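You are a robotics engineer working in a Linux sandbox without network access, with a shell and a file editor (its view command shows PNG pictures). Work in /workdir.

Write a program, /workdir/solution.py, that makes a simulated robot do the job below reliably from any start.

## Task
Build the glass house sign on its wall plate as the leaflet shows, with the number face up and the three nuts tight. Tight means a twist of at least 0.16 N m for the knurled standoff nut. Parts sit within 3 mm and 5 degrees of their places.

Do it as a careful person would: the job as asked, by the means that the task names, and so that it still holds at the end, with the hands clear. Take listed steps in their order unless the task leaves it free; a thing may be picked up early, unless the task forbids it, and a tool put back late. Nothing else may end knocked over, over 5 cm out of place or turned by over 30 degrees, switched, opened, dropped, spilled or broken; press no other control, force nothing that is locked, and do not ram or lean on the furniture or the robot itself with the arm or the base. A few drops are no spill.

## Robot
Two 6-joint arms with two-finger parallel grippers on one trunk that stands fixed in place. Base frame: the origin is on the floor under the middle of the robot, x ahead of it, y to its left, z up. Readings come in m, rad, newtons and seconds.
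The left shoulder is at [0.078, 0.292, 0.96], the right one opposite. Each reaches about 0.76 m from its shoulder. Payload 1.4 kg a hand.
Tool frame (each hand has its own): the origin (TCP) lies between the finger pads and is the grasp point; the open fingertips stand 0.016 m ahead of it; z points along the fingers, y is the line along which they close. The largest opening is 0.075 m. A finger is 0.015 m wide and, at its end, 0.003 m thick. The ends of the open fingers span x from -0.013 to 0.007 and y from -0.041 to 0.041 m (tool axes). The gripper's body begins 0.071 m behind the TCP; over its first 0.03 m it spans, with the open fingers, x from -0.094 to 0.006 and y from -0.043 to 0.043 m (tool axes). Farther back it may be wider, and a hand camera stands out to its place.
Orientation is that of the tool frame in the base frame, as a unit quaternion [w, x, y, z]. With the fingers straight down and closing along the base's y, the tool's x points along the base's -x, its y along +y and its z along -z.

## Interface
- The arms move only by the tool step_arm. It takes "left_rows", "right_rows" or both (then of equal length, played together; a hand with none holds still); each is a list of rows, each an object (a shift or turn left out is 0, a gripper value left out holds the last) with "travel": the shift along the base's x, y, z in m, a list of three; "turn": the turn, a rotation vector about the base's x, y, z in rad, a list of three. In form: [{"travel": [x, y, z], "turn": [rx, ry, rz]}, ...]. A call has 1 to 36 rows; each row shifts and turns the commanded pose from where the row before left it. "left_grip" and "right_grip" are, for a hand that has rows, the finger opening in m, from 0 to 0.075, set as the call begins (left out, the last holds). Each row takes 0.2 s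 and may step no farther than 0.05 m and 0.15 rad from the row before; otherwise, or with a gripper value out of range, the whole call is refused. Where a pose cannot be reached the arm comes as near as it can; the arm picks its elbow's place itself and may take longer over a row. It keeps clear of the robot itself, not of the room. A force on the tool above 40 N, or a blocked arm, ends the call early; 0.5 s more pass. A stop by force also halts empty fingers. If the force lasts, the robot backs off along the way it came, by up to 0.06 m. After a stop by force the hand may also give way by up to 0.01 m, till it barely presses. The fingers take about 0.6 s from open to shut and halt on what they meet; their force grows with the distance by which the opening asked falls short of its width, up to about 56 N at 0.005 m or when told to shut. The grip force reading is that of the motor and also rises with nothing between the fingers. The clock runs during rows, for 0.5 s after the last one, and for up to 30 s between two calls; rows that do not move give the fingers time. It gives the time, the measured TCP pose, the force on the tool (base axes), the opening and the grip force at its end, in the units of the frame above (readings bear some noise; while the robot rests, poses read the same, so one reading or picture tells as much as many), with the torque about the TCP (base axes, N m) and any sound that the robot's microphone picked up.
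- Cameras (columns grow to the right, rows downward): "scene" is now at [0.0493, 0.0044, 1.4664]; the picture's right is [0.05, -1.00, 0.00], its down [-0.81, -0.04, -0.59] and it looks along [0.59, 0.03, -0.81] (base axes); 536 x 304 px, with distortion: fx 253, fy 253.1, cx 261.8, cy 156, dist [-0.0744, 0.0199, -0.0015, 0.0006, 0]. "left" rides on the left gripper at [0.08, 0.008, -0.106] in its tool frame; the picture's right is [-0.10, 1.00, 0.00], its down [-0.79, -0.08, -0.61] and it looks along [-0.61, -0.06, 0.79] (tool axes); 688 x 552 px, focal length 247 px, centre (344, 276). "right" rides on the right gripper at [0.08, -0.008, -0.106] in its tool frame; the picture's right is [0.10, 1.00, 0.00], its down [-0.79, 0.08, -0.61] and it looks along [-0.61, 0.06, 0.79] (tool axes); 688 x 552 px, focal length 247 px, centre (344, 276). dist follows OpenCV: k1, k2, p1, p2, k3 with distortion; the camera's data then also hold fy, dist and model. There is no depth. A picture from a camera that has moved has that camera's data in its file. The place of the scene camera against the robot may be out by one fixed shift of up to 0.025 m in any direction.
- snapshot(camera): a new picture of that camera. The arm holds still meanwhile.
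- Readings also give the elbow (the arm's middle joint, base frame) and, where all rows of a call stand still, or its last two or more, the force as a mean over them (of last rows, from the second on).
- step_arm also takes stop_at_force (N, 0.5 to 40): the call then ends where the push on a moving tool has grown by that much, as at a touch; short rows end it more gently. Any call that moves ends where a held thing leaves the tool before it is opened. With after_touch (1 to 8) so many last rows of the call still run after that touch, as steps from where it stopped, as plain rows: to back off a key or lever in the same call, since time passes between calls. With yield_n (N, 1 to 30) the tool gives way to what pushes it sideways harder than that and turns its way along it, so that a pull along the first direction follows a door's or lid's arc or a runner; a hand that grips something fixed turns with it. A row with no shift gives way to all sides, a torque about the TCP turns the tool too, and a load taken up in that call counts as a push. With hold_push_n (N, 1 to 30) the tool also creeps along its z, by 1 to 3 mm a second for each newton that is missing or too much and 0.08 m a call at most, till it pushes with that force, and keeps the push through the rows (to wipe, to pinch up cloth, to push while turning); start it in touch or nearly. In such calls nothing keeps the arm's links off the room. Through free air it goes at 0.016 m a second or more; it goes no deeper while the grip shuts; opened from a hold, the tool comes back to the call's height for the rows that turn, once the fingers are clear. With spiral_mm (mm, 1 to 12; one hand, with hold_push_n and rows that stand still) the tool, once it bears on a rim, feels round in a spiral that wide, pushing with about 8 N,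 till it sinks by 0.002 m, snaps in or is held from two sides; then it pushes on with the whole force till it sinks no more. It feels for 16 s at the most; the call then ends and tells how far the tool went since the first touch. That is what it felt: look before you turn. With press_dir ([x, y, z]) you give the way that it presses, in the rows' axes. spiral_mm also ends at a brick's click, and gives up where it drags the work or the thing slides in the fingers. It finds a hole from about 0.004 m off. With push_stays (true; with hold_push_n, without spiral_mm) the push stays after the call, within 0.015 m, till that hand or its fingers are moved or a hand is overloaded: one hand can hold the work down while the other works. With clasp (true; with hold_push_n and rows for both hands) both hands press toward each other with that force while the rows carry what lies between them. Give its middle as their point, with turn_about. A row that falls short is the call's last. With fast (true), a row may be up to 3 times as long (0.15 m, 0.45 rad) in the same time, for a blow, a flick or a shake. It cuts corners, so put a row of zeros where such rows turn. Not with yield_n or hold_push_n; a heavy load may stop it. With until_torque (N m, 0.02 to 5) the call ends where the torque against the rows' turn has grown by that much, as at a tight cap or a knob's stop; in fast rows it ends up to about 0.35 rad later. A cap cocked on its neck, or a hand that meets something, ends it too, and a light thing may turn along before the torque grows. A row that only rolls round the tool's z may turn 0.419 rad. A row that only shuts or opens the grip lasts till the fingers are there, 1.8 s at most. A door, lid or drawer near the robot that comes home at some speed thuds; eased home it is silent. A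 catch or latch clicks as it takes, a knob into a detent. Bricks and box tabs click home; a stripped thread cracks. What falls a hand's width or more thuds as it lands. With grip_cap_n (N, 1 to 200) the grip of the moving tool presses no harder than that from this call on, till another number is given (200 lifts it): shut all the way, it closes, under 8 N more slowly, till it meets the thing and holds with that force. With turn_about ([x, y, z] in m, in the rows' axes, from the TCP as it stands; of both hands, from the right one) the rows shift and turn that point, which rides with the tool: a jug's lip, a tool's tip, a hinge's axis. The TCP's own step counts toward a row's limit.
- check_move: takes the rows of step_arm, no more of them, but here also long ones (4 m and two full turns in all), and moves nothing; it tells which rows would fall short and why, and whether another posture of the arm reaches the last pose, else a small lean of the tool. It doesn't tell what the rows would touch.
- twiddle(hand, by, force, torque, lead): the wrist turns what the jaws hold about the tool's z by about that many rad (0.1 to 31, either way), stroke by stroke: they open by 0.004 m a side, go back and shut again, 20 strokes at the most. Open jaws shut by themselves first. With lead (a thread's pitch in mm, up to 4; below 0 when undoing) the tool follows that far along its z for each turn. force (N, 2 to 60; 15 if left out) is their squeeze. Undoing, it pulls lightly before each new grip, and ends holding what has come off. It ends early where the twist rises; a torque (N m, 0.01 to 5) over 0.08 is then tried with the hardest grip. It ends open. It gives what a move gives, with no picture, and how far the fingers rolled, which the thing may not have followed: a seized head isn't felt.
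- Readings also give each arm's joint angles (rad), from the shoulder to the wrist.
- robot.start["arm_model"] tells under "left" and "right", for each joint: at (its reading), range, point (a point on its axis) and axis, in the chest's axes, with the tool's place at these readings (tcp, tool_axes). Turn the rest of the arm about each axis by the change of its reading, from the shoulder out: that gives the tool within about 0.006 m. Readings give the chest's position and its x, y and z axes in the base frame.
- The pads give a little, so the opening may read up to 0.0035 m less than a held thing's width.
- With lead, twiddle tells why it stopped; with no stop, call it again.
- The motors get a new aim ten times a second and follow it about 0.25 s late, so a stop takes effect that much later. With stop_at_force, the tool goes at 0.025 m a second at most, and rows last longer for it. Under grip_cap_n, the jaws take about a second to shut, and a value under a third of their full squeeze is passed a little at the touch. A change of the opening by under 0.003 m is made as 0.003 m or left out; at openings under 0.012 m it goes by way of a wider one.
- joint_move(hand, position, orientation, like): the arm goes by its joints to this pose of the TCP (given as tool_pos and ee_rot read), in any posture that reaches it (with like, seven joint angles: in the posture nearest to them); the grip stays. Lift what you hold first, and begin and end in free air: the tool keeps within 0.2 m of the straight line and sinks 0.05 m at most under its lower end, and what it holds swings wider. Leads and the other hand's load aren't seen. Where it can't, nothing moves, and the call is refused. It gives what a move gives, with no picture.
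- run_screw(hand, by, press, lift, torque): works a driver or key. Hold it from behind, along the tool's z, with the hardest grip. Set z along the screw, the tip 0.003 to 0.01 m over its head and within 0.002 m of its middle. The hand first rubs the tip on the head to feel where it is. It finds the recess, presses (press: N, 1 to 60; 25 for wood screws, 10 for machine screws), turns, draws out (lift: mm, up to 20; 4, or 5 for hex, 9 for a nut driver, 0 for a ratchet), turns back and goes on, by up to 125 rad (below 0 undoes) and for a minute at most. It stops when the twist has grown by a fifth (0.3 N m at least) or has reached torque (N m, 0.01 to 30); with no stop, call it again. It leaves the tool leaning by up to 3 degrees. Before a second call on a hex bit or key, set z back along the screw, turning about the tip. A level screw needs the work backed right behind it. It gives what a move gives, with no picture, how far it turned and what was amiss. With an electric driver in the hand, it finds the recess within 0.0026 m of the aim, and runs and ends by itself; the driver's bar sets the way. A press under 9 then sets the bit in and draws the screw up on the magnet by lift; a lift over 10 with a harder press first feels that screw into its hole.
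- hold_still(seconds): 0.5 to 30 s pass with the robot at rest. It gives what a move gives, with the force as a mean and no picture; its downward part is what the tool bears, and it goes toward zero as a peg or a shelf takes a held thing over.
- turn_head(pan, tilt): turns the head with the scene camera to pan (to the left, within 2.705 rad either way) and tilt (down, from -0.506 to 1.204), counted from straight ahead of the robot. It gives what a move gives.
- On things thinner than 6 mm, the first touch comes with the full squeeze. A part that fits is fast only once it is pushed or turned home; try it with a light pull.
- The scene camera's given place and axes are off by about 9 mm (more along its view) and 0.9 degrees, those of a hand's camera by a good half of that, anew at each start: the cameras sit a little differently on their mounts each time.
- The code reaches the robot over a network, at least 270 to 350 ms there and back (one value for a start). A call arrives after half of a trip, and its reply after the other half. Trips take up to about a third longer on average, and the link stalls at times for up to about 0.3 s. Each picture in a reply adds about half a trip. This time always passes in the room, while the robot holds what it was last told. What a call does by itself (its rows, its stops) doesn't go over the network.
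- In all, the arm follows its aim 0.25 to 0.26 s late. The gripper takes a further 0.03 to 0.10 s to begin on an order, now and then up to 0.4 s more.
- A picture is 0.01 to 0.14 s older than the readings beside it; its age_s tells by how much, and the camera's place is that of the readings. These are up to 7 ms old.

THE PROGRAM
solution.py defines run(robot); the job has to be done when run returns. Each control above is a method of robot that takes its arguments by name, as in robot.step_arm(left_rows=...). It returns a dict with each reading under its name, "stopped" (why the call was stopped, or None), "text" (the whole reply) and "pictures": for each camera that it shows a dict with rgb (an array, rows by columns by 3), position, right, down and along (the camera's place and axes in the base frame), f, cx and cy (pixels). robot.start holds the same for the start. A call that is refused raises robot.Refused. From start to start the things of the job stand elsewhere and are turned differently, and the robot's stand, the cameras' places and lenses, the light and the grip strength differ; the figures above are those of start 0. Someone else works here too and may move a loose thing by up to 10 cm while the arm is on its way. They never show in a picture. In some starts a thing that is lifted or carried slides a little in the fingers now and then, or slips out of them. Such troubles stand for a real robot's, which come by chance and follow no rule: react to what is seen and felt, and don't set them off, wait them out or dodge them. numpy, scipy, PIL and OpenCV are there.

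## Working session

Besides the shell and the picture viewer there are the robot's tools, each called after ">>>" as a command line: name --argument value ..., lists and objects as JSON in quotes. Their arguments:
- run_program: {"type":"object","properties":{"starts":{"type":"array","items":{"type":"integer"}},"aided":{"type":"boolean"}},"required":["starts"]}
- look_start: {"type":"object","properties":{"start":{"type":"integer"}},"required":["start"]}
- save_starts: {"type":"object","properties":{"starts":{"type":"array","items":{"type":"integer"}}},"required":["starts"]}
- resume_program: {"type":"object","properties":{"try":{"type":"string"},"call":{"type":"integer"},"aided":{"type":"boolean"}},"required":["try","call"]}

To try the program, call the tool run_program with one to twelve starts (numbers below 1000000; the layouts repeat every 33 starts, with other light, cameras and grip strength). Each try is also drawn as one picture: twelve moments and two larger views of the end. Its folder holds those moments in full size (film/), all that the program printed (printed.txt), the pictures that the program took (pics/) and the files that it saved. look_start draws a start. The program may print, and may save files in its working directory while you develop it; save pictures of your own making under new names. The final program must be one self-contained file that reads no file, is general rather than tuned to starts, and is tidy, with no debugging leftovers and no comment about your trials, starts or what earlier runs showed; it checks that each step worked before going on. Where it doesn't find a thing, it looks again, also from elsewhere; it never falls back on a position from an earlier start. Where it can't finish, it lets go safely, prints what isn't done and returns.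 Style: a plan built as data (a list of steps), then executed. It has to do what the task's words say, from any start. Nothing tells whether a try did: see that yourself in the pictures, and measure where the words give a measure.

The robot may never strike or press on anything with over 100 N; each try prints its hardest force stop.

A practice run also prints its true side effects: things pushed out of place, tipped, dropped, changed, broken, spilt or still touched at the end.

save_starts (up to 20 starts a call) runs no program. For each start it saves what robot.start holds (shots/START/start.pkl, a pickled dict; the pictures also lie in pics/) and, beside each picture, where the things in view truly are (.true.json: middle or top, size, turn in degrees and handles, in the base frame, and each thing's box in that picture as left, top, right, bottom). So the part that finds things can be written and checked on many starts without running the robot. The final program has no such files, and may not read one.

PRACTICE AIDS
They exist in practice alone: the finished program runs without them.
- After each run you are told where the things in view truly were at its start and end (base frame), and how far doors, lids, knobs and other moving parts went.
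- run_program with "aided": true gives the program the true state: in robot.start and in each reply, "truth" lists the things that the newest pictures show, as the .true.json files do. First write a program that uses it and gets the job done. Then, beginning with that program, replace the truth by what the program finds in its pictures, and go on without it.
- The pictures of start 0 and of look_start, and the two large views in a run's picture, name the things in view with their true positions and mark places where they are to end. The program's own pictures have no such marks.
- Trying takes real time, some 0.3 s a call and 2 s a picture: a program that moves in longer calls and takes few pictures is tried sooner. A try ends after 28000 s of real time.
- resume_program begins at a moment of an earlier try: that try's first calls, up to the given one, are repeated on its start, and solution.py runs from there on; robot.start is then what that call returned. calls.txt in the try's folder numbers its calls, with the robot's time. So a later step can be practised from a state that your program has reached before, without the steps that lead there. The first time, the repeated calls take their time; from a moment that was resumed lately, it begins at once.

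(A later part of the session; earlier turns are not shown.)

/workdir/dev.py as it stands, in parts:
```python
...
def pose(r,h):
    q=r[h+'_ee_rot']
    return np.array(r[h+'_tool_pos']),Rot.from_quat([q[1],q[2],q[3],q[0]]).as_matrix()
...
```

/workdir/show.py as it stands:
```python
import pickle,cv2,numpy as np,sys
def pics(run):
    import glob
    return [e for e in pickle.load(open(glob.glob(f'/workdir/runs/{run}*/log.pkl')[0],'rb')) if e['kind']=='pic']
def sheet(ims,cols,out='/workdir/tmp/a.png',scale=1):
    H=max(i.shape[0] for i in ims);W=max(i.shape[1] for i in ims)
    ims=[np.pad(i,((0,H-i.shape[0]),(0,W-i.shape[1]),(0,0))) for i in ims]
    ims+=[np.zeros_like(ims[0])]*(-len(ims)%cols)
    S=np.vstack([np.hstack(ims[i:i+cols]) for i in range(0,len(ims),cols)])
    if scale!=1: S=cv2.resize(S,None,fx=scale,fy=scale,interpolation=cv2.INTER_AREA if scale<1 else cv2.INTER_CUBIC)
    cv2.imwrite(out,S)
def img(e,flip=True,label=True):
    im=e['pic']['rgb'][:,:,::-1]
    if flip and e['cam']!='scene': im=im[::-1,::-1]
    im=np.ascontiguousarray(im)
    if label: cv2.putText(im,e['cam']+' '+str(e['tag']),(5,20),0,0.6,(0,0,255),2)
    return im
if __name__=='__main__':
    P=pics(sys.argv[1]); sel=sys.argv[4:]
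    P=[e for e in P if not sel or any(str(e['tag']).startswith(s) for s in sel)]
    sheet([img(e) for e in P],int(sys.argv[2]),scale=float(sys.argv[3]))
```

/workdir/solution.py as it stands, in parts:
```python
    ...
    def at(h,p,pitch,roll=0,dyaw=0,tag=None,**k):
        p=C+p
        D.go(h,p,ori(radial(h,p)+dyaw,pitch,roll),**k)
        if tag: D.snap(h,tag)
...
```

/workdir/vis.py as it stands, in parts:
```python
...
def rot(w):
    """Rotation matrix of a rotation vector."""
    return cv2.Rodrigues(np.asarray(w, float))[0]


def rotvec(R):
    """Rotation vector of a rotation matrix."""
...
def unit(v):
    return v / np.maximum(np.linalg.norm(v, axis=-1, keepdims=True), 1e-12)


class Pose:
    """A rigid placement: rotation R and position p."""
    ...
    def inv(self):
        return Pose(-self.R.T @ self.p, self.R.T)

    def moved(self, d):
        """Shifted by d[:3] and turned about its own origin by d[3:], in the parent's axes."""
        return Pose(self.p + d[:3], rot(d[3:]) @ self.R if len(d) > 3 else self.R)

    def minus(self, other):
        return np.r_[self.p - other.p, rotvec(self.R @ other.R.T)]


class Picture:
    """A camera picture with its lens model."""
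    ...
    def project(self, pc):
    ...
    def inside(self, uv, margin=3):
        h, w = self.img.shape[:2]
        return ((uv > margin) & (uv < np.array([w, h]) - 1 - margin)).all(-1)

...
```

View /workdir/tmp/a.png

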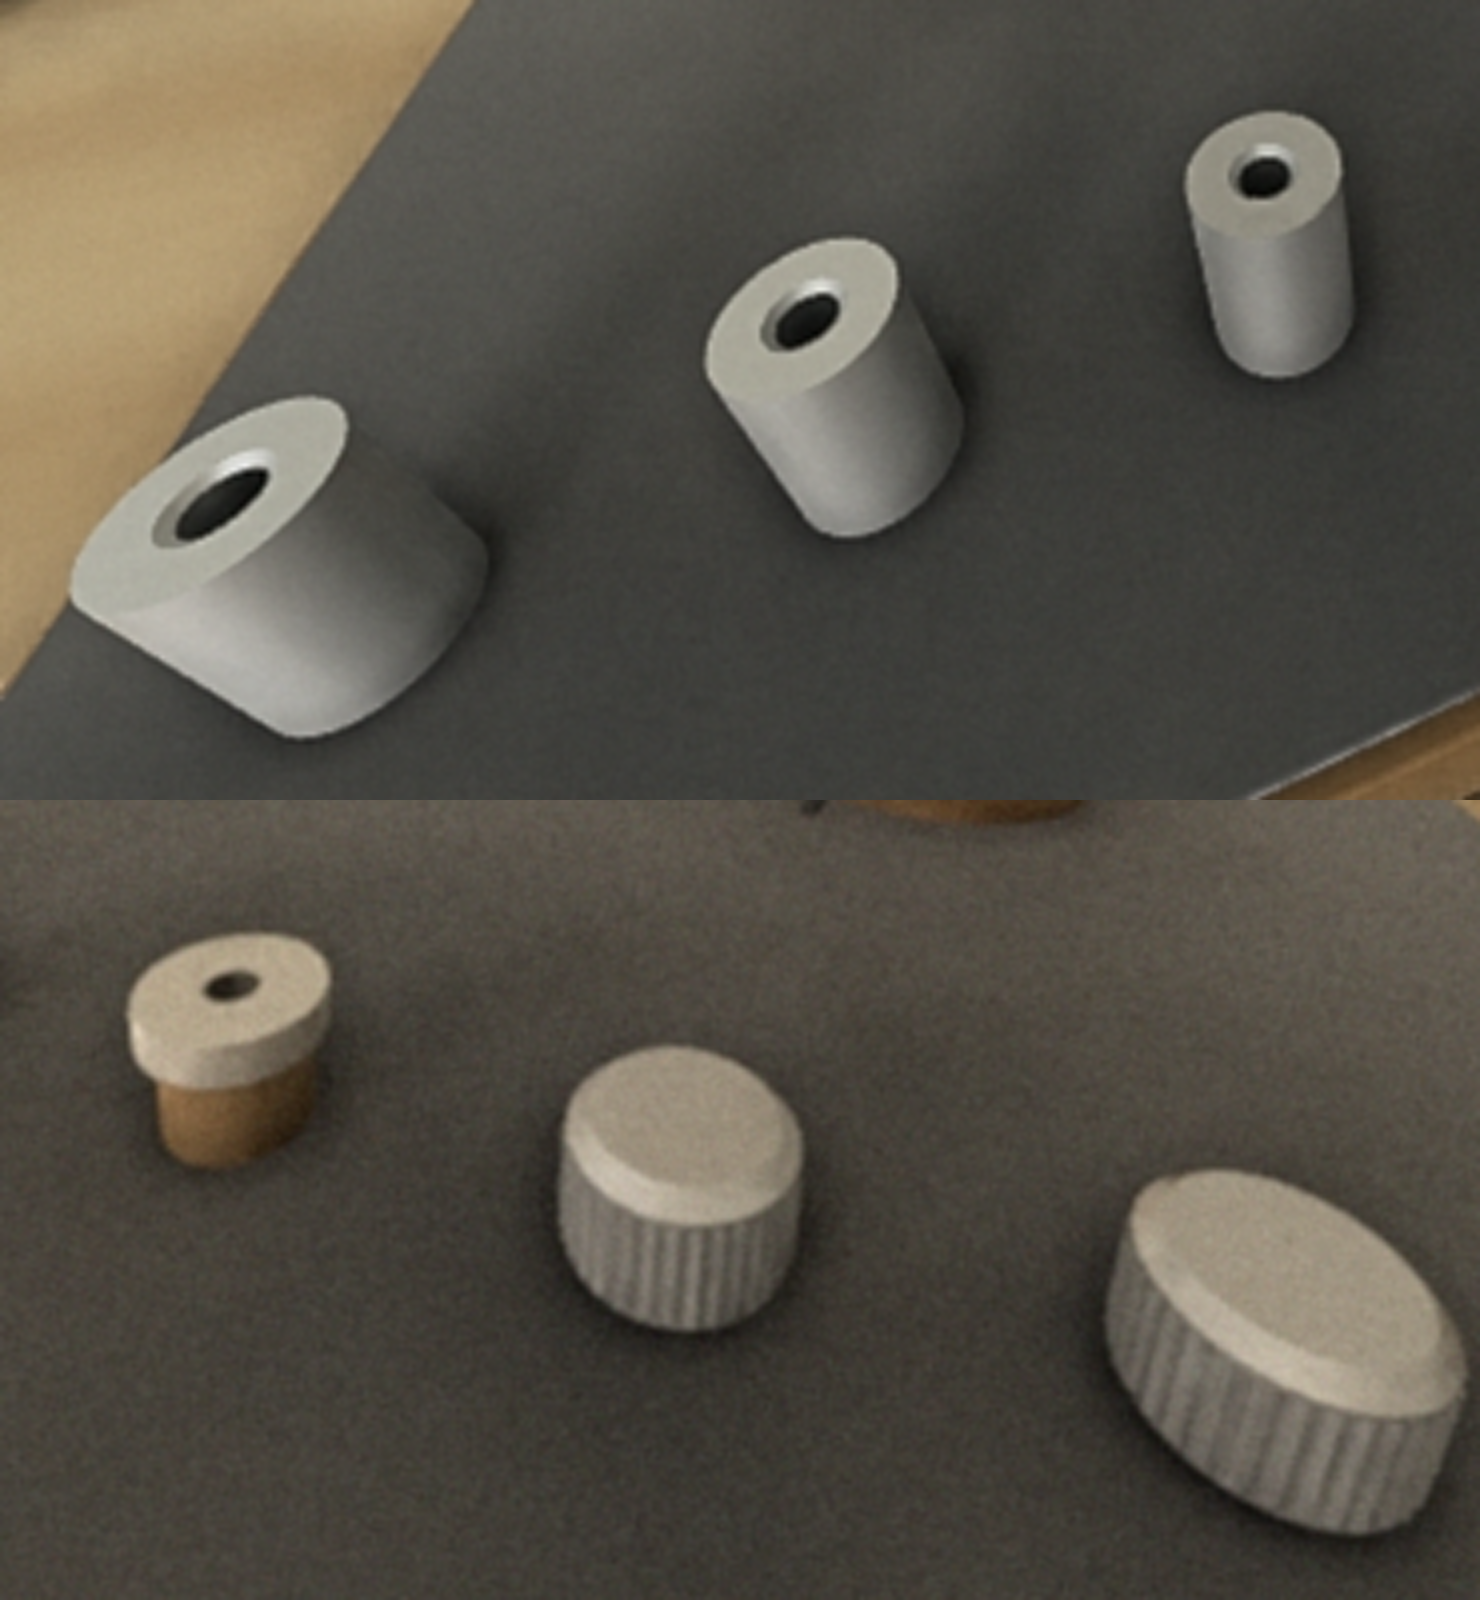

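View /workdir/tmp/b.png

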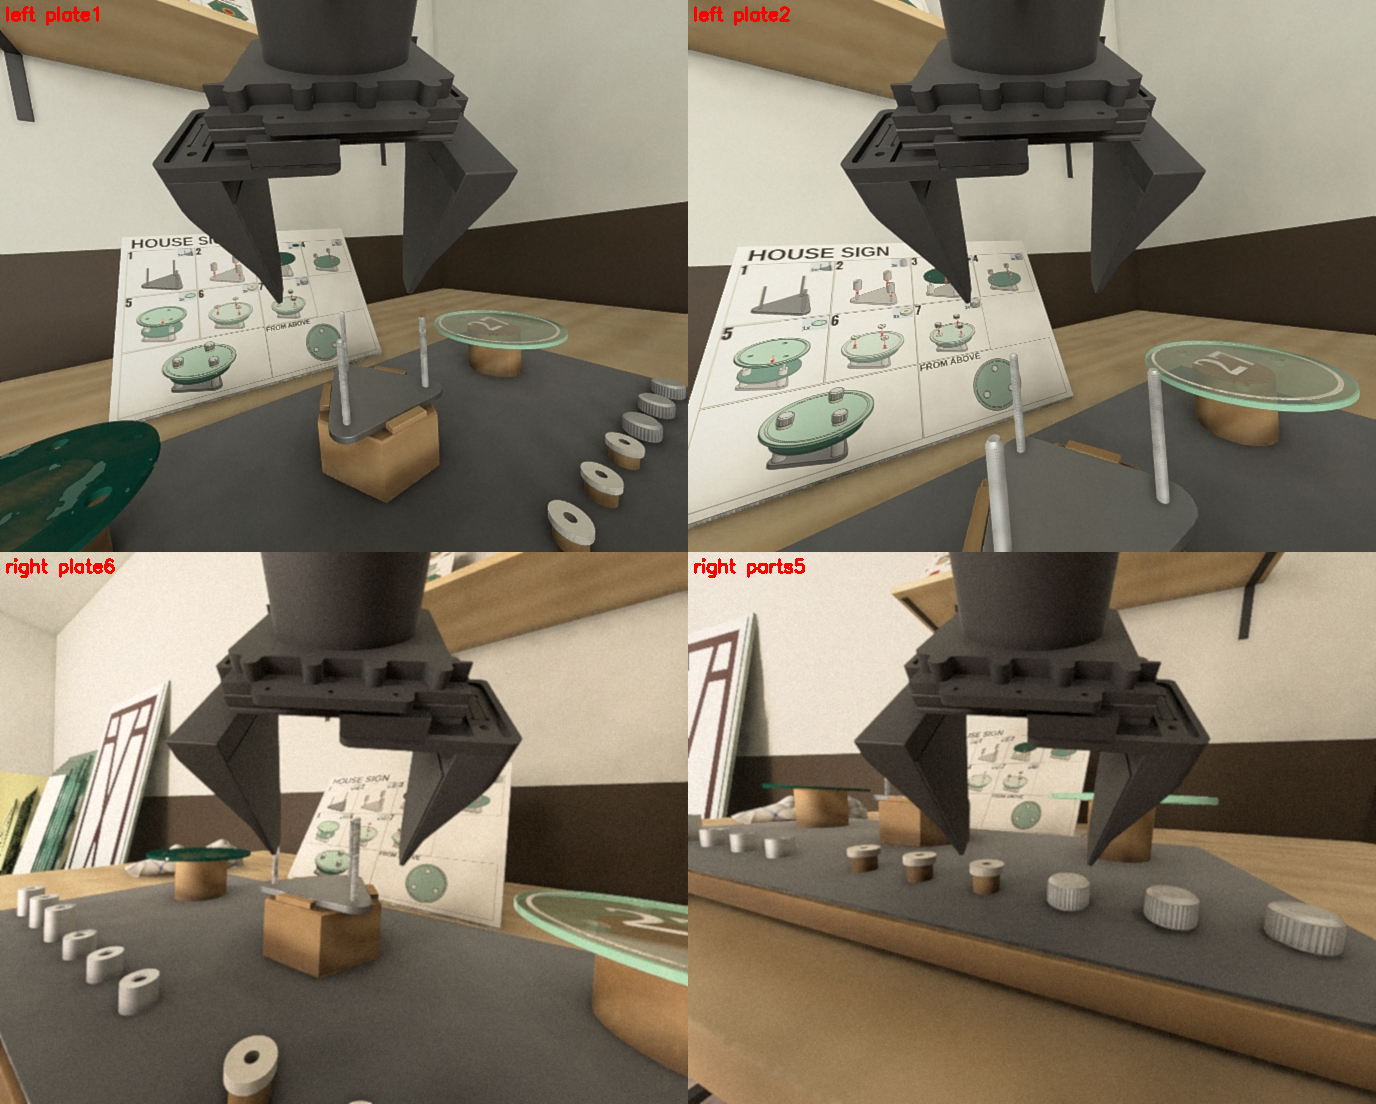

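```bash
cd /workdir && cat >> vis.py <<'EOF'


# How the colour changes from outside an edge to its inside; ANY takes every change.
ANY, LIGHT, DARK, WOOD, MAT, GREEN, MINT = range(7)
CONTRAST = np.array([[0, 0, 0], [.33, .34, .33], [-.33, -.34, -.33], [1.0, .1, -.7],
                     [-.9, -.3, .6], [-1.2, .5, .1], [-.4, 1.0, -.1]])


class Edges:
    """Points on edges, with the step to the next point, the outward way and the kind of contrast."""

    def __init__(self, points, step, out, kind):
        self.points = points
        self.step, self.out = np.broadcast_to(step, points.shape), np.broadcast_to(out, points.shape)
        self.kind = np.broadcast_to(kind, len(points))

    def __getitem__(self, keep):
        return Edges(self.points[keep], self.step[keep], self.out[keep], self.kind[keep])

    @staticmethod
    def join(items):
        return Edges(*(np.concatenate([getattr(e, k) for e in items]) for k in ("points", "step", "out", "kind")))


def line(a, b, out, kind, trim=0.001):
    a, b = np.array(a, float), np.array(b, float)
    way, length = unit(b - a), np.linalg.norm(b - a)
    n = max(1, int((length - 2 * trim) / 0.001))
    along = trim + (np.arange(n) + 0.5) * (length - 2 * trim) / n
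    return Edges(a + along[:, None] * way, way * (length - 2 * trim) / n, np.array(out, float), kind)


def circle(radius, centre=(0, 0, 0), kind=ANY, arc=(0, 2 * np.pi)):
    n = max(6, int((arc[1] - arc[0]) * max(radius, 0.005) / 0.001))
    a = arc[0] + (np.arange(n) + 0.5) * (arc[1] - arc[0]) / n
    out = np.c_[np.cos(a), np.sin(a), 0 * a]
    return Edges(radius * out + centre, np.cross(Z, out) * radius * (arc[1] - arc[0]) / n, out, kind)


def hull(points):
    """The planes that bound the convex hull of the points."""
    return np.unique(ConvexHull(points).equations.round(7), axis=0)


class Prism:
    """An upright convex solid between two heights. Its rims give edges where they form its outline."""

    def __init__(self, rim, z0, z1, kind, top=True, bottom=True, solid=True):
        self.rim, self.z0, self.z1, self.kind = rim, z0, z1, kind
        self.caps = [(z, way) for z, way, used in ((z1, 1, top), (z0, -1, bottom)) if used]
        some = rim[::max(1, len(rim.points) // 18)]
        walls = np.c_[some.out, -(some.out * some.points).sum(1)]
        self.planes = np.r_[walls, [[0, 0, 1, -z1], [0, 0, -1, z0]]] if solid else None

    def edges(self, eye):
        faces = ((eye - self.rim.points) * self.rim.out).sum(1) > 0
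        found = self.sides(eye)
        for z, way in self.caps:
            e = self.rim[faces != ((eye[2] - z) * way > 0)]
            found.append(Edges(e.points + z * Z, e.step, e.out + way * Z, self.kind))
        return found

    def sides(self, eye):
        return []


class Cylinder(Prism):
    def __init__(self, radius, z0, z1, kind, at=(0, 0), **more):
        self.radius, self.at = radius, np.array([at[0], at[1], 0.0])
        super().__init__(circle(radius, self.at), z0, z1, kind, **more)

    def sides(self, eye):
        d = (eye - self.at)[:2]
        if np.hypot(*d) <= self.radius or self.z1 - self.z0 < 0.0035:
            return []
        angles = np.arctan2(d[1], d[0]) + np.array([-1, 1]) * np.arccos(self.radius / np.hypot(*d))
        outs = np.c_[np.cos(angles), np.sin(angles), [0, 0]]
        return [line(self.at + self.radius * o + self.z0 * Z, self.at + self.radius * o + self.z1 * Z,
                     o, self.kind, 0.0007) for o in outs]


class Block(Prism):
    """A prism over a polygon whose corners run anticlockwise; they may be rounded."""

    def __init__(self, corners, z0, z1, kind, rounding=0.0, **more):
        self.corners = np.c_[corners, np.zeros(len(corners))]
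        ends = np.roll(self.corners, -1, 0)
        self.outs = np.cross(unit(ends - self.corners), Z)
        self.rounding, rim = rounding, []
        for a, b, before, out in zip(self.corners, ends, np.roll(self.outs, 1, 0), self.outs):
            if rounding:
                start = np.arctan2(before[1], before[0])
                rim.append(circle(rounding, a, arc=(start, start + np.arccos(before @ out))))
            rim.append(line(a + rounding * out, b + rounding * out, out, kind, 0 if rounding else 0.002))
        super().__init__(Edges.join(rim), z0, z1, kind, **more)

    def sides(self, eye):
        if self.rounding or self.z1 - self.z0 < 0.01:
            return []
        faces = ((eye - self.corners) * self.outs).sum(1) > 0
        return [line(self.corners[i] + self.z0 * Z, self.corners[i] + self.z1 * Z,
                     self.outs[i] + self.outs[i - 1], self.kind, 0.003)
                for i in range(len(faces)) if faces[i] != faces[i - 1]]


class Marks:
    """Fixed edges, seen only from the side that they face, if one is given."""
    planes = None

    def __init__(self, edges, facing=None):
        self.fixed, self.facing = edges, facing

    def edges(self, eye):
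        if self.facing is None:
            return [self.fixed]
        return [self.fixed[unit(eye - self.fixed.points) @ self.facing > 0.2]]


class Lump:
    """A convex solid that only hides things."""

    def __init__(self, points):
        self.planes = hull(points)

    def edges(self, eye):
        return []


class Body:
    """A frame that rides on its parent and carries shapes."""

    def __init__(self, name, pose, parent=None, shapes=()):
        self.name, self.pose, self.parent, self.shapes = name, pose, parent, list(shapes)

    def world(self):
        return self.parent.world() @ self.pose if self.parent else self.pose

    def chain(self):
        return [self] + (self.parent.chain() if self.parent else [])


def hidden(eye, points, planes, slack=0.0008):
    """Which points a convex solid hides from the eye."""
    start = planes[:, :3] @ eye + planes[:, 3] + slack
    rate = (points - eye) @ planes[:, :3].T
    t = -start / np.where(np.abs(rate) < 1e-12, 1e-12, rate)
    enter = np.where(rate < 0, t, 0).max(1)
    leave = np.where(rate >= 0, t, 1).min(1)
    return enter < leave


class View:
    """A picture, the body that is its camera, and the bodies to be seen in it."""

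    def __init__(self, picture, camera, bodies):
        self.picture, self.camera, self.bodies = picture, camera, list(bodies)

    def pixels(self, points):
        return self.picture.project(self.camera.world().inv()(points))

    def clear(self, points, skip=()):
        """Which of these world points no solid hides."""
        seen, eye = np.ones(len(points), bool), self.camera.world().p
        for body in self.bodies:
            back = body.world().inv()
            for shape in body.shapes:
                if shape.planes is not None and body not in skip and seen.any():
                    seen[seen] = ~hidden(back(eye), back(points[seen]), shape.planes)
        return seen

    def sample(self, spacing=2.5):
        """Picks the model's visible edge points, evenly spaced in the picture."""
        cam = self.camera.world()
        picked, owner = [], []
        for i, body in enumerate(self.bodies):
            to_cam = cam.inv() @ body.world()
            eye = to_cam.inv().p
            found = [e for shape in body.shapes for e in shape.edges(eye)]
            if not found:
                continue
            e = Edges.join(found)
            pc = to_cam(e.points)
            uv = self.picture.project(pc)
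            ok = (pc[:, 2] > 0.02) & self.picture.inside(uv, 6)
            length = np.linalg.norm(self.picture.project(to_cam(e.points + e.step)) - uv, axis=1) * ok
            ok &= np.diff(np.floor(np.cumsum(np.minimum(length, spacing)) / spacing), prepend=0) > 0
            picked.append(e[ok])
            owner.append(np.full(ok.sum(), i))
        self.edges, self.owner = Edges.join(picked), np.concatenate(owner)
        seen = self.clear(self.placed(self.edges.points))
        self.edges, self.owner = self.edges[seen], self.owner[seen]
        self.uv = self.pixels(self.placed(self.edges.points))
        way = unit(self.pixels(self.placed(self.edges.points + 0.1 * self.edges.step)) - self.uv)
        out = self.pixels(self.placed(self.edges.points + 1e-4 * self.edges.out)) - self.uv
        self.normal = np.c_[way[:, 1], -way[:, 0]]
        self.normal *= np.where((self.normal * out).sum(1) < 0, -1, 1)[:, None]

    def placed(self, points):
        result = np.empty_like(points)
        for i in np.unique(self.owner):
            result[self.owner == i] = self.bodies[i].world()(points[self.owner == i])
        return result

    def responses(self, offsets, sigma=0.8):
        """The edge strength at these offsets (pixels, evenly spaced) along each point's normal."""
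        along = self.uv[:, None] + offsets[None, :, None] * self.normal[:, None]
        side = np.c_[-self.normal[:, 1], self.normal[:, 0]][:, None]
        profile = sum(self.picture.sample(along + t * side) for t in (-1, 0, 1)) / 3
        step = offsets[1] - offsets[0]
        slope = -gaussian_filter1d(profile, sigma / step, axis=1, order=1, mode="nearest") / step
        signed = np.einsum("nsc,nc->ns", slope, CONTRAST[self.edges.kind])
        strength = np.where((self.edges.kind == ANY)[:, None], np.linalg.norm(slope, axis=2) / 1.73, signed)
        return strength / (0.15 + gaussian_filter1d(profile.mean(2), 1.5 / step, axis=1, mode="nearest"))

    def search(self, reach):
        """Finds, for each model point, the picture's edge within reach along its normal."""
        self.sample()
        if not len(self.uv):
            self.found, self.weight = self.uv, np.zeros(0)
            return
        offsets = np.arange(-np.ceil(reach) - 2.5, np.ceil(reach) + 2.6, 0.5)
        g = self.responses(offsets)
        peak = (g >= np.roll(g, 1, 1)) & (g > np.roll(g, -1, 1)) & (np.abs(offsets) <= reach)
        score = np.where(peak, np.sqrt(np.clip(g, 0, 0.2)) * np.exp(-0.5 * (offsets / (0.8 * reach)) ** 2), 0)
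        best, rows = np.clip(score.argmax(1), 1, len(offsets) - 2), np.arange(len(g))
        a, b, c = g[rows, best - 1], g[rows, best], g[rows, best + 1]
        offset = offsets[best] + 0.25 * np.clip((a - c) / np.minimum(a - 2 * b + c, -1e-9), -1, 1)
        self.found = self.uv + offset[:, None] * self.normal
        self.weight = np.where(score.max(1) > 0, np.clip((b - 0.02) / 0.05, 0, 1), 0)

    def misfit(self):
        return ((self.found - self.pixels(self.placed(self.edges.points))) * self.normal).sum(1)

    def slopes(self, free):
        """How far each edge point moves along its normal for small moves of the free bodies."""
        points = self.placed(self.edges.points)
        uv = self.pixels(points)
        pull = np.stack([((self.pixels(points + 1e-6 * a) - uv) * self.normal).sum(1) / 1e-6 for a in (X, Y, Z)], 1)
        J = np.zeros((len(points), 6 * len(free)))
        for k, body in enumerate(free):
            sign = np.array([body in b.chain() for b in self.bodies], float)[self.owner] - (body in self.camera.chain())
            axes = body.parent.world().R if body.parent else np.eye(3)
            J[:, 6 * k:6 * k + 3] = sign[:, None] * pull @ axes
            J[:, 6 * k + 3:6 * k + 6] = sign[:, None] * np.cross(points - body.world().p, pull) @ axes
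        return J

    def agreement(self, bodies=None, within=1.2):
        """The share and the number of the bodies' edge points that lie on an edge of the picture."""
        mine = np.array([bodies is None or b in bodies for b in self.bodies])[self.owner]
        good = (self.weight > 0.2) & (np.abs(self.misfit()) < within) & mine
        return good.sum() / max(1, mine.sum()), good.sum()


def spread(shift, turn):
    """A covariance from standard deviations in mm and degrees (one value, or one for each axis)."""
    return np.diag(np.r_[np.broadcast_to(shift, 3) * 1e-3, np.radians(np.broadcast_to(turn, 3))] ** 2)


def fit(views, priors, reaches=(5, 3, 2, 2)):
    """Moves the bodies in priors ({body: (pose, covariance)}) till the model's edges lie on the pictures'.

    Returns the covariance of each."""
    free = list(priors)
    stiff = [np.linalg.inv(priors[b][1]) for b in free]
    for reach in reaches:
        for view in views:
            view.search(reach)
        for scale in (0.5 * reach, 0.35 * reach, 0.3 * reach):
            H, g = np.zeros((6 * len(free),) * 2), np.zeros(6 * len(free))
            for k, body in enumerate(free):
                H[6 * k:6 * k + 6, 6 * k:6 * k + 6] = stiff[k]
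                g[6 * k:6 * k + 6] = stiff[k] @ priors[body][0].minus(body.pose)
            for view in views:
                if len(view.weight):
                    r, J = view.misfit(), view.slopes(free)
                    w = view.weight / (1 + (r / scale) ** 2) ** 2 / (0.45 * reach) ** 2
                    H, g = H + J.T @ (w[:, None] * J), g + J.T @ (w * r)
            step = np.linalg.solve(H, g)
            for k, body in enumerate(free):
                body.pose = body.pose.moved(step[6 * k:6 * k + 6])
    cov = np.linalg.inv(H)
    return {b: cov[6 * k:6 * k + 6, 6 * k:6 * k + 6] for k, b in enumerate(free)}


def coarse_aim(view, body, reach):
    """Turns the body that carries the camera so that the model falls on the picture, from up to reach pixels off."""
    view.sample(5)
    img = view.picture.img
    level = 0.15 + cv2.GaussianBlur(img.mean(2), (0, 0), 2)
    soft = cv2.GaussianBlur(img, (0, 0), 1.6)
    gx, gy = (cv2.Sobel(soft, cv2.CV_32F, *d, scale=1 / 8) / level[..., None] for d in ((1, 0), (0, 1)))
    keep = view.edges.kind != ANY
    cam = view.camera.world()
    pc = cam.inv()(view.placed(view.edges.points))[keep]
    colour, normal = CONTRAST[view.edges.kind[keep]], view.normal[keep]

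    def best_of(turns):
        uv = view.picture.project(np.einsum("kij,nj->kni", np.array([rot(t) for t in turns]), pc))
        slope = view.picture.sample(uv, gx) * normal[:, :1] + view.picture.sample(uv, gy) * normal[:, 1:]
        score = (np.tanh(-(slope * colour).sum(2) / 0.05) * view.picture.inside(uv)).sum(1)
        return turns[score.argmax()]

    def grid(span, step, rolls):
        a = np.arange(-span, span + 0.1, step) / view.picture.f[0]
        return np.array([(u, v, w) for u in a for v in a for w in np.radians(rolls)])

    turn = best_of(grid(reach, 3, np.arange(-4, 4.1, 2) if reach > 12 else [-1, 0, 1]))
    turn = best_of(turn + grid(3, 1.5, np.arange(-1.5, 1.6, 0.5)))
    aimed = Pose(cam.p, cam.R @ rot(turn).T) @ cam.inv() @ body.world()
    body.pose = body.parent.world().inv() @ aimed if body.parent else aimed
EOF
cat > m0.py <<'EOF'
from vis import *
from show import *
import dev
def mount(h):
    s=1 if h=='left' else -1
    al=unit(np.array([-0.609,-0.060*s,0.791])); ri=unit(np.array([-0.098*s,0.995,0.])); ri=unit(ri-al*(ri@al))
    return Pose([0.0797,0.008*s,-0.106],np.c_[ri,np.cross(al,ri),al])
def box(lo,hi): return np.array([[x,y,z] for x in (lo[0],hi[0]) for y in (lo[1],hi[1]) for z in (lo[2],hi[2])])
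def gripper(op,m=0.004):
    out=[Lump(box((-0.1,-0.05,-0.2),(0.012,0.05,-0.066)))]
    for s in (-1,1):
        pts=np.array([[0.007,0,0.018],[-0.013,0,0.018],[0.007,0.004,0.018],[-0.013,0.004,0.018],[0.01,0,-0.072],[0.01,0.034,-0.066],[-0.094,0,-0.072],[-0.094,0.03,-0.072]])
        pts[:,1]=s*(pts[:,1]+op/2)
        out.append(Lump((pts[:,None]+box([-m]*3,[m]*3)).reshape(-1,3)))
    return out
def draw(v,scale=1,flip=True,crop=None):
    im=np.ascontiguousarray((v.picture.img[:,:,::-1]*255).astype('uint8'))
    if scale!=1: im=cv2.resize(im,None,fx=scale,fy=scale,interpolation=cv2.INTER_CUBIC)
    uv=v.pixels(v.placed(v.edges.points)); r=v.misfit()
    for p,w,e in zip(uv,v.weight,r):
        c=(0,255,0) if w>0.2 and abs(e)<0.6 else (0,255,255) if w>0.2 and abs(e)<1.2 else (0,0,255)
        x,y=np.round((p+0.5)*scale-0.5).astype(int)
        if 0<=y<im.shape[0] and 0<=x<im.shape[1]: im[y:y+1+(scale>1),x:x+1+(scale>1)]=c
    if crop is not None:
        c=np.round(v.pixels(np.array(crop[0]))*scale).astype(int); k=int(crop[1]*scale)
        im=np.pad(im,((k,k),(k,k),(0,0))); c=np.clip(c,0,[im.shape[1]-2*k,im.shape[0]-2*k]); im=im[c[1]:c[1]+2*k,c[0]:c[0]+2*k]
    return np.ascontiguousarray(im[::-1,::-1] if flip else im)
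if __name__=='__main__':
    board=Body('board',Pose([0.6,0,0.76]))
    B=[]
    def add(name,p,shapes): b=Body(name,Pose(p),board,shapes); B.append(b); return b
    add('matfar',[0.14,0,0],[Marks(line([0,-.35,0],[0,.35,0],X,MAT))])
    add('matnear',[-0.18,0,-0.001],[Marks(line([0,-.35,0],[0,.35,0],-X,MAT))])
    for s in (-1,1):
        add('matside',[0,s*.35,0],[Marks(line([-.18,0,0],[.14,0,0],s*Y,MAT))])
        add('post',[0.02,s*.235,0],[Cylinder(0.025,0,0.06,WOOD,top=False)])
    add('green',[0.02,.235,0.06],[Cylinder(0.0675,0,0.005,GREEN)])
    add('clear',[0.02,-.235,0.06],[Cylinder(0.0825,0,0.005,MINT)])
    hexa=[(0.055*np.cos(a),0.055*np.sin(a)) for a in np.radians(np.arange(6)*60+30)]
    add('nest',[0,0,0],[Block(hexa,0,0.05,WOOD,top=False)])
    tri=[(0.048*np.cos(a),0.048*np.sin(a)) for a in np.radians([0,120,240])]
    add('plate',[0,0,0.05],[Block(tri,0,0.004,ANY,rounding=0.017)])
    for t in tri: add('stud',[*t,0.054],[Cylinder(0.0025,0.002,0.068,LIGHT,top=False,bottom=False)])
    for i in range(3):
        add('long',[-.13,.206+.052*i,0],[Cylinder(0.009,0,0.028,LIGHT)])
        add('short',[-.13,.05+.052*i,0],[Cylinder(0.009,0,0.016,LIGHT)])
        add('bush',[-.13,-.05-.052*i,0],[Cylinder(0.010,0.013,0.017,LIGHT),Cylinder(0.007,0,0.013,WOOD,top=False)])
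        add('nut',[-.13,-.206-.052*i,0],[Cylinder(0.011,0,0.0135,LIGHT,top=False),Cylinder(0.0095,0.0135,0.015,LIGHT,bottom=False)])
    V=[];pri={};ims=[]
    for e in pics('006'):
        if e['cam']=='scene': continue
        h=e['cam']; T=Pose(*dev.pose(e['r'],h)); T=Pose(T.p,rot(rotvec(T.R)))
        tool=Body('tool',T,None,gripper(e['r'][h+'_opening'])); cam=Body('cam',mount(h),tool)
        v=View(Picture(e['pic']),cam,B+[tool])
        coarse_aim(v,tool,33)
        fit([v],{tool:(T,spread(15,4))},(12,8,6,4,3,2,2))
        d=tool.pose.minus(T); print(h,e['tag'],np.round(d[:3]*1e3,1),np.round(np.degrees(d[3:]),2),np.round(v.agreement(),2))
        ims.append(draw(v)); V.append(v); pri[tool]=(T,spread(15,4))
    sheet([ims[i] for i in (2,4,7,9,14,18)],3)
EOF
time python3 m0.py
```

```text
left rgrip [-5.3  2.3 -2.4] [ 0.56 -1.99  1.07] [  0.59 472.  ]
left rgrip2 [-5.3  2.6 -2.3] [ 0.55 -1.98  1.09] [  0.57 461.  ]
left rgrip3 [ 7.  10.8  4.7] [-1.08  2.97  0.97] [  0.41 329.  ]
right lgrip [-10.4  -5.2   5.9] [ 2.42 -1.36 -1.73] [6.30e-01 8.14e+02]
left plate1 [-9.1 -1.1  1.9] [-0.24 -2.2   1.25] [5.80e-01 6.23e+02]
left plate2 [-6.2 -2.3 -0.7] [-0.51 -2.04  1.05] [  0.57 442.  ]
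left plate3 [-8.6 -4.1 -0.7] [-0.57 -2.11  0.87] [  0.7 368. ]
left plate4 [-9.2 -8.  -1.5] [-0.19 -2.61  1.61] [  0.58 295.  ]
left green1 [-10.1  -1.1   4.1] [ 0.12 -2.16  1.11] [  0.72 446.  ]
left green2 [-9.6 -1.2  5.8] [ 1.57 -2.08  1.57] [  0.55 500.  ]
left parts1 [-7.5  0.3  2.7] [ 0.75 -2.26  1.16] [5.80e-01 5.88e+02]
left parts2 [-5.7 -1.1  0.1] [-0.14 -0.38  0.97] [  0.44 403.  ]
right parts3 [ 0.5 -5.   5.8] [ 1.25 -1.54 -2.45] [3.90e-01 4.28e+02]
right parts4 [-1.1  0.6  4.6] [ 1.97 -1.32 -1.69] [3.70e-01 3.77e+02]
right parts5 [ 1.1 -9.1 -1.1] [-1.05  1.47 -6.62] [2.70e-01 2.98e+02]
right clear1 [-9.8  0.4  8.1] [ 0.96 -1.08 -3.36] [  0.66 390.  ]
right clear2 [-5.4 -2.3  6.4] [ 0.69 -1.91 -3.13] [  0.56 516.  ]
right plate5 [-7.5 -6.   3. ] [ 2.41 -0.91 -1.47] [5.90e-01 5.97e+02]
right plate6 [-1.7 -6.8  4.3] [ 2.24 -0.4  -1.88] [4.40e-01 4.68e+02]
right plate7 [-5.2 -4.7  1.9] [ 2.59 -1.26 -0.6 ] [  0.56 527.  ]
right plate8 [-6.5 -5.3  3. ] [ 2.22 -1.11 -1.65] [  0.61 571.  ]
real	0m8.505s
user	0m8.035s
sys	0m0.718s
```

View /workdir/tmp/a.png

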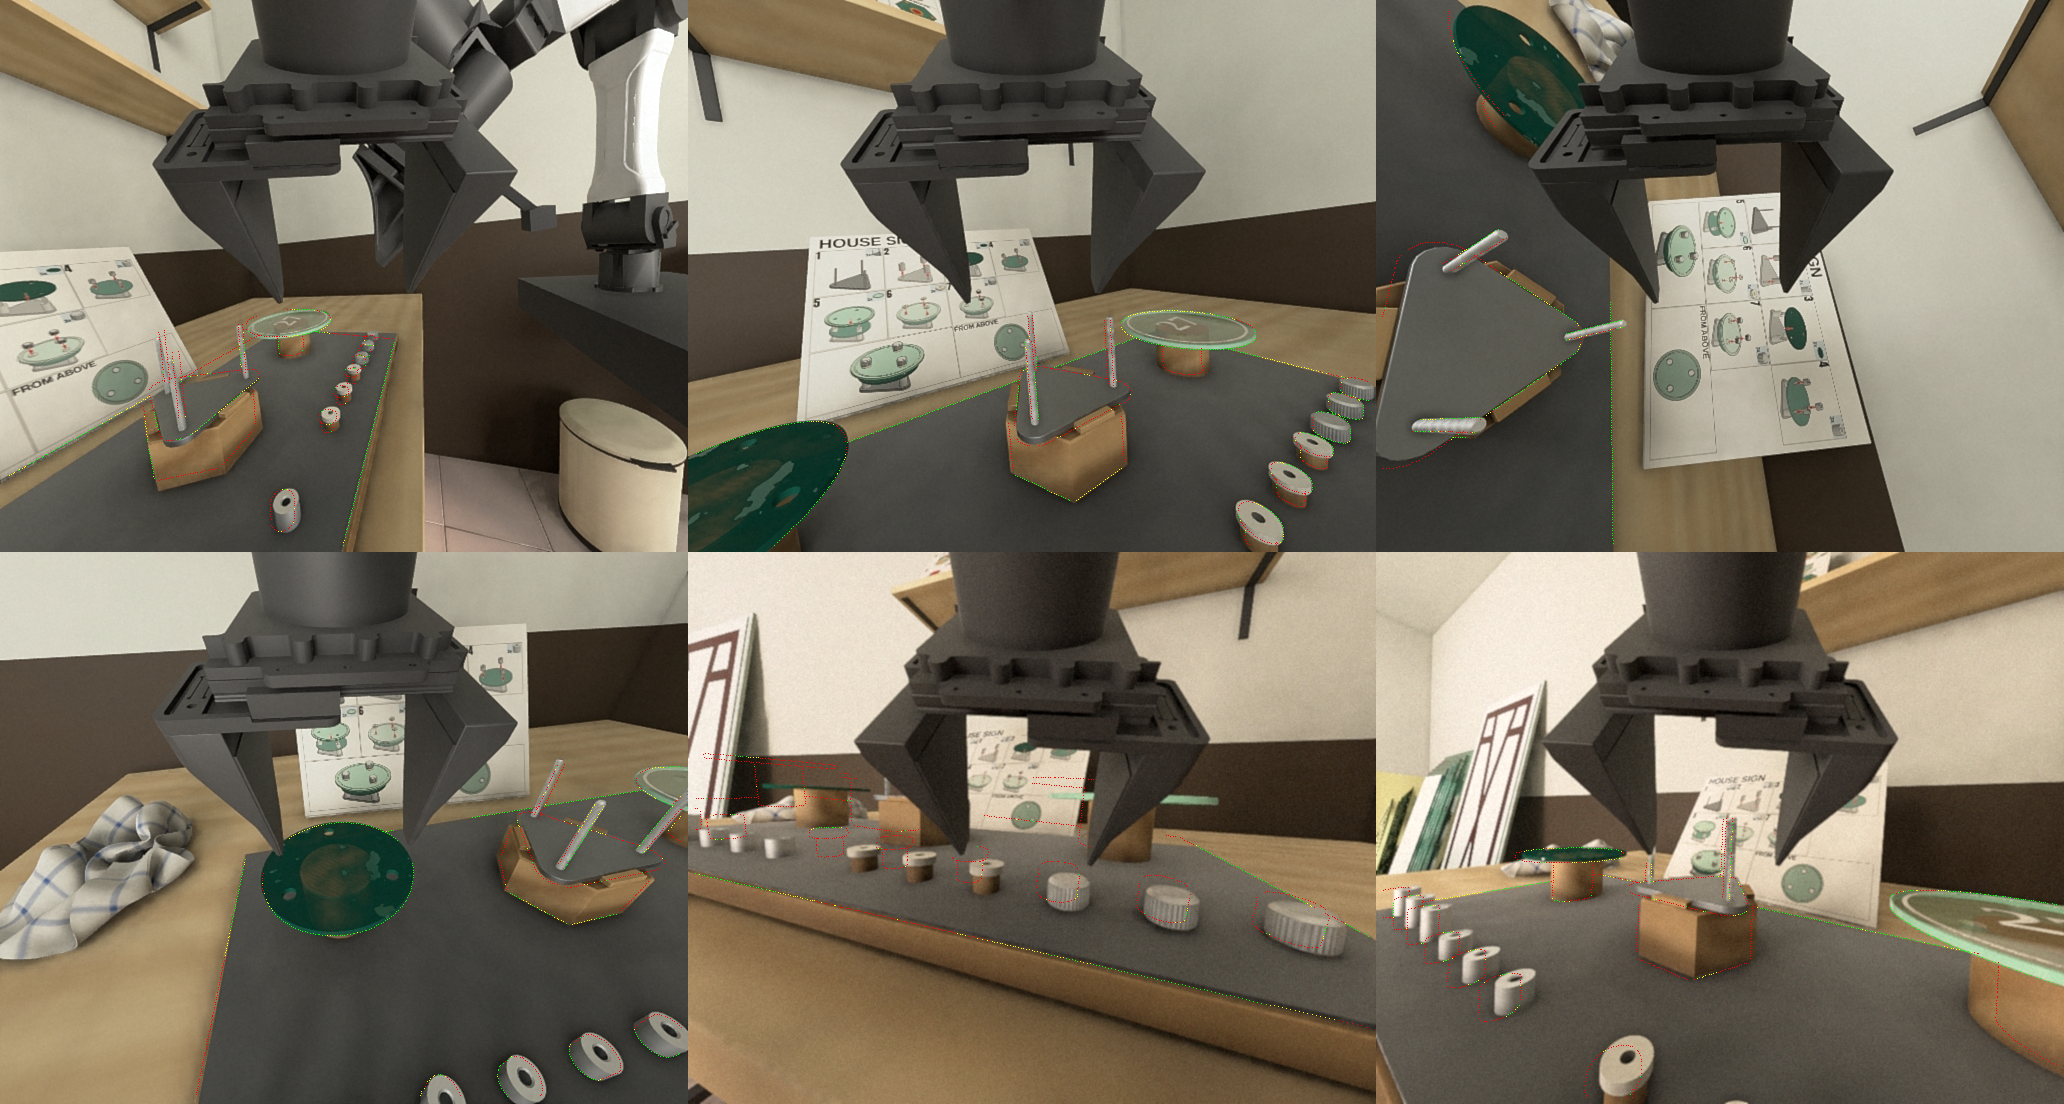

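```bash
cd /workdir && cat > m1.py <<'EOF'
from m0 import *
# every dimension acts on edge points through finite differences of a rebuilt model
D=dict(far=0.14,near=-0.18,nearz=-0.001,side=0.35,postx=0.02,posty=0.235,postg=0.027,postc=0.032,gr=0.0675,cr=0.0825,nest=0.057,nestx=0,
       studr=0.05,studd=0.0025,pr=0.05,pround=0.014,pz0=0.05,pz1=0.054,top=0.123,br=0.009,fr=0.010,fz=0.013,hr=0.007,nr=0.011,nz=0.0135,nt=0.0095,px=0,
       ghr=0.05,ghd=0.005,chr=0.05,chd=0.005,ring0=0.073,ring1=0.076,lz=0.028,sz=0.016,bz=0.017,ntz=0.015)
class Aff:
    def __init__(s,shape,f): s.shape=shape; s.f=f
def build(D):
    M={}
    def tri(r): return [(r*np.cos(a),r*np.sin(a)) for a in np.radians([0,120,240])]
    M['mat']=[Marks(Edges.join([line([D['far'],-.35,0],[D['far'],.35,0],X,MAT),line([D['near'],-.35,D['nearz']],[D['near'],.35,D['nearz']],-X,MAT)]+[line([-.18,s*D['side'],0],[.14,s*D['side'],0],s*Y,MAT) for s in (-1,1)]))]
    M['mat']+=[Cylinder(D['postg'],0,0.06,WOOD,at=(D['postx'],D['posty']),top=False),Cylinder(D['postc'],0,0.06,WOOD,at=(D['postx'],-D['posty']),top=False)]
    M['mat']+=[Block([(D['nestx']+D['nest']*np.cos(a),D['nest']*np.sin(a)) for a in np.radians(np.arange(6)*60+30)],0,0.05,WOOD,top=False)]
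    M['green']=[Cylinder(D['gr'],0,0.005,GREEN)]+[Marks(Edges(c.points,c.step,-c.out,GREEN)) for t in tri(D['ghr']) for c in [circle(D['ghd'],[*t,0.0025])]]
    M['clear']=[Cylinder(D['cr'],0,0.005,MINT)]+[Marks(Edges(c.points,c.step,-c.out,MINT),Z) for t in tri(D['chr']) for c in [circle(D['chd'],[*t,0.005])]]
    c0,c1=circle(D['ring0'],[0,0,0.005]),circle(D['ring1'],[0,0,0.005],LIGHT)
    M['clear']+=[Marks(Edges(c0.points,c0.step,-c0.out,LIGHT),Z),Marks(c1,Z)]
    M['green'][0].planes=None; M['clear'][0].planes=None
    M['green'].append(Lump(np.r_[circle(0.0675,[0,0,-0.002]).points[::20],circle(0.0675,[0,0,0.001]).points[::20]]))
    M['clear'].append(Lump(np.r_[circle(0.0825,[0,0,-0.002]).points[::20],circle(0.0825,[0,0,0.001]).points[::20]]))
    M['plate']=[Block(np.array(tri(D['pr']))+[D['px'],0],D['pz0'],D['pz1'],ANY,rounding=D['pround'])]+[Cylinder(D['studd'],0.056,0.120,LIGHT,at=np.array(t)+[D['px'],0],top=False,bottom=False) for t in tri(D['studr'])]
    M['plate']+=[Cylinder(0.0017,D['top']-0.001,D['top'],LIGHT,at=np.array(t)+[D['px'],0],bottom=False) for t in tri(D['studr'])]
    M['parts']=[]
    for i in range(3):
        M['parts']+=[Cylinder(D['br'],0,D['lz'],LIGHT,at=(-.13,.206+.052*i)),Cylinder(D['br'],0,D['sz'],LIGHT,at=(-.13,.05+.052*i))]
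        a=(-.13,-.05-.052*i); M['parts']+=[Cylinder(D['fr'],D['fz'],D['bz'],LIGHT,at=a),Cylinder(D['hr'],0,0.013,WOOD,at=a,top=False)]
        a=(-.13,-.206-.052*i); M['parts']+=[Cylinder(D['nr'],0,D['nz'],LIGHT,at=a,top=False),Cylinder(D['nt'],0.0135,D['ntz'],LIGHT,at=a,bottom=False)]
    return M
from scipy.spatial import cKDTree
board=Body('board',Pose([0.6,0,0.76]))
B={k:Body(k,Pose({'green':[.02,.235,.06],'clear':[.02,-.235,.06]}.get(k,[0,0,0])),board,s) for k,s in build(D).items()}
V=[];pri={};tags=[]
off={'left':np.r_[-0.008,-0.001,0.002,np.radians([0.2,-2.1,1.1])],'right':np.r_[-0.006,-0.005,0.004,np.radians([2.2,-1.2,-1.8])]}
for e in pics('006'):
    if e['cam']=='scene' or e['tag'] in('rgrip2','plate7','plate8'): continue
    h=e['cam']; T=Pose(*dev.pose(e['r'],h))
    tool=Body('tool',T.moved(off[h]),None,gripper(e['r'][h+'_opening'])); cam=Body('cam',mount(h),tool)
    bodies=[b for k,b in B.items() if not(k=='clear' and e['tag'] in('clear1','clear2','plate5','plate6','parts4','parts5'))]
    v=View(Picture(e['pic']),cam,bodies+[tool]); v.T=T; v.h=h; v.tag=e['tag']
    coarse_aim(v,tool,9)
    pri[tool]=(T.moved(off[h]),spread(8,2))
    fit([v],{tool:pri[tool]},(6,4,3)); V.append(v)
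keys=list(D); LENS=np.zeros((2,4))
for it,reach in enumerate((6,6,5,4,4,3,3,2,2,2)):
    n=6*len(V); N=n+len(keys)+8
    H=np.zeros((N,N)); g=np.zeros(N)
    alt={k:build({**D,k:D[k]+3e-4}) for k in keys}
    for i,v in enumerate(V):
        v.search(reach); r=v.misfit(); J=np.zeros((len(r),N)); J[:,6*i:6*i+6]=v.slopes([v.camera.parent])
        base=v.pixels(v.placed(v.edges.points))
        for bi,b in enumerate(v.bodies[:-1]):
            m=np.where(v.owner==bi)[0]
            if not len(m): continue
            eye=b.world().inv()(v.camera.world().p)
            e0=Edges.join([e for s in b.shapes for e in s.edges(eye)])
            for j,k in enumerate(keys):
                e1=Edges.join([e for s in alt[k][b.name] for e in s.edges(eye)])
                if len(e1.points)==len(e0.points) and np.allclose(e1.points,e0.points): continue
                d,ix=cKDTree(e1.points).query(v.edges.points[m])
                t=unit(e1.step[ix]); dv=e1.points[ix]-v.edges.points[m]; dv-=t*(dv*t).sum(1)[:,None]; dv[np.linalg.norm(dv,axis=1)>4.5e-4]=0
                J[m,n+j]=((v.pixels(b.world()(v.edges.points[m]+dv))-base[m])*v.normal[m]).sum(1)/3e-4
        hi=int(v.h=='right'); xy=(base-v.picture.c)/v.picture.f; o=n+len(keys)+4*hi
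        J[:,o]=(xy*v.normal).sum(1); J[:,o+1]=(xy*v.normal).sum(1)*(xy**2).sum(1)*246.7; J[:,o+2:o+4]=v.normal
        w=v.weight/(1+(r/(0.4*reach))**2)**2
        H+=J.T@(w[:,None]*J); g+=J.T@(w*r)
    H+=np.diag(np.r_[np.full(n,1e2),np.full(len(keys),3e5),[1e-1,1e3,1e0,1e0]*2 if it>3 else [1e12]*8])
    st=np.linalg.solve(H,g)
    for i,v in enumerate(V): v.camera.parent.pose=v.camera.parent.pose.moved(st[6*i:6*i+6])
    for j,k in enumerate(keys): D[k]+=st[n+j]
    LENS+=st[-8:].reshape(2,4)
    for v in V:
        L=LENS[int(v.h=='right')]; v.picture.f=np.full(2,246.7+L[0]); v.picture.dist=[L[1],0,0,0,0]; v.picture.c=np.array([343.5,275.5])+L[2:]
    for k,s in build(D).items(): B[k].shapes=s
print({k:round(float(x)*1e3,2) for k,x in D.items()}); print(LENS)
for v in V:
    v.search(2); d=v.camera.parent.pose.minus(v.T); print(v.h,v.tag,np.round(d[:3]*1e3,1),np.round(np.degrees(d[3:]),2),np.round(v.agreement()[0],2))
sheet([draw(v,2) for v in V if v.tag in('plate4','green1','plate5','parts3')],2,scale=0.75)
EOF
time python3 m1.py
```

```text
{'far': 136.49, 'near': -179.58, 'nearz': -1.15, 'side': 346.34, 'postx': 19.44, 'posty': 234.78, 'postg': 33.38, 'postc': 33.42, 'gr': 66.52, 'cr': 82.62, 'nest': 58.23, 'nestx': 0.71, 'studr': 50.16, 'studd': 3.02, 'pr': 50.2, 'pround': 14.76, 'pz0': 50.19, 'pz1': 55.09, 'top': 123.14, 'br': 9.6, 'fr': 10.74, 'fz': 11.54, 'hr': 8.69, 'nr': 11.59, 'nz': 13.5, 'nt': 11.26, 'px': 0.56, 'ghr': 49.5, 'ghd': 4.12, 'chr': 50.97, 'chd': 21.01, 'ring0': 71.34, 'ring1': 75.57, 'lz': 28.09, 'sz': 16.15, 'bz': 16.85, 'ntz': 13.48}
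[[ 1.99004071e-01 -2.97348520e-04 -1.36620185e-01 -1.20152721e+00]
 [-9.16609792e-01  1.61591883e-04  6.64006559e-01 -1.76137073e+00]]
left rgrip [-4.   3.4 -0.2] [ 1.05 -1.09  1.23] 0.79
left rgrip3 [-3.2  5.1 -0.5] [ 0.86 -1.24  1.54] 0.76
right lgrip [-7.9 -2.8  6.1] [ 2.2  -0.59 -1.91] 0.82
left plate1 [-8.8 -0.3  2.1] [ 0.05 -1.45  1.41] 0.85
left plate2 [-8.4 -0.1  0.9] [-0.11 -1.19  1.43] 0.81
left plate3 [-9.9 -1.8  0.9] [-0.27 -1.17  1.18] 0.77
left plate4 [ -5.3 -11.    1.1] [ 0.55 -0.68  2.25] 0.68
left green1 [-7.7 -1.9  1.7] [ 0.5  -1.46  1.26] 0.89
left green2 [-7.2 -0.8  2.6] [ 1.17 -1.48  0.92] 0.9
left parts1 [-7.   0.9  2.1] [ 0.79 -1.65  1.12] 0.94
left parts2 [-8.  -0.7  2.5] [ 0.59 -1.43  1.2 ] 0.92
right parts3 [-3.7 -4.7  7.8] [ 0.75 -0.8  -2.6 ] 0.85
right parts4 [-7.9 -3.5  7.4] [ 1.49 -0.29 -1.93] 0.77
right parts5 [-9.7 -5.5  6.4] [ 1.84 -0.22 -2.03] 0.68
right clear1 [-3.3 -0.6  1.5] [ 1.91 -1.15 -1.46] 0.63
right clear2 [-3.4 -4.4  7. ] [ 0.64 -0.7  -2.75] 0.83
right plate5 [-7.9 -5.1  5.2] [ 1.66  0.12 -1.99] 0.81
right plate6 [-8.2 -7.4  5.6] [ 1.78  0.2  -1.85] 0.74
real	0m34.644s
user	0m51.052s
sys	0m0.268s
```

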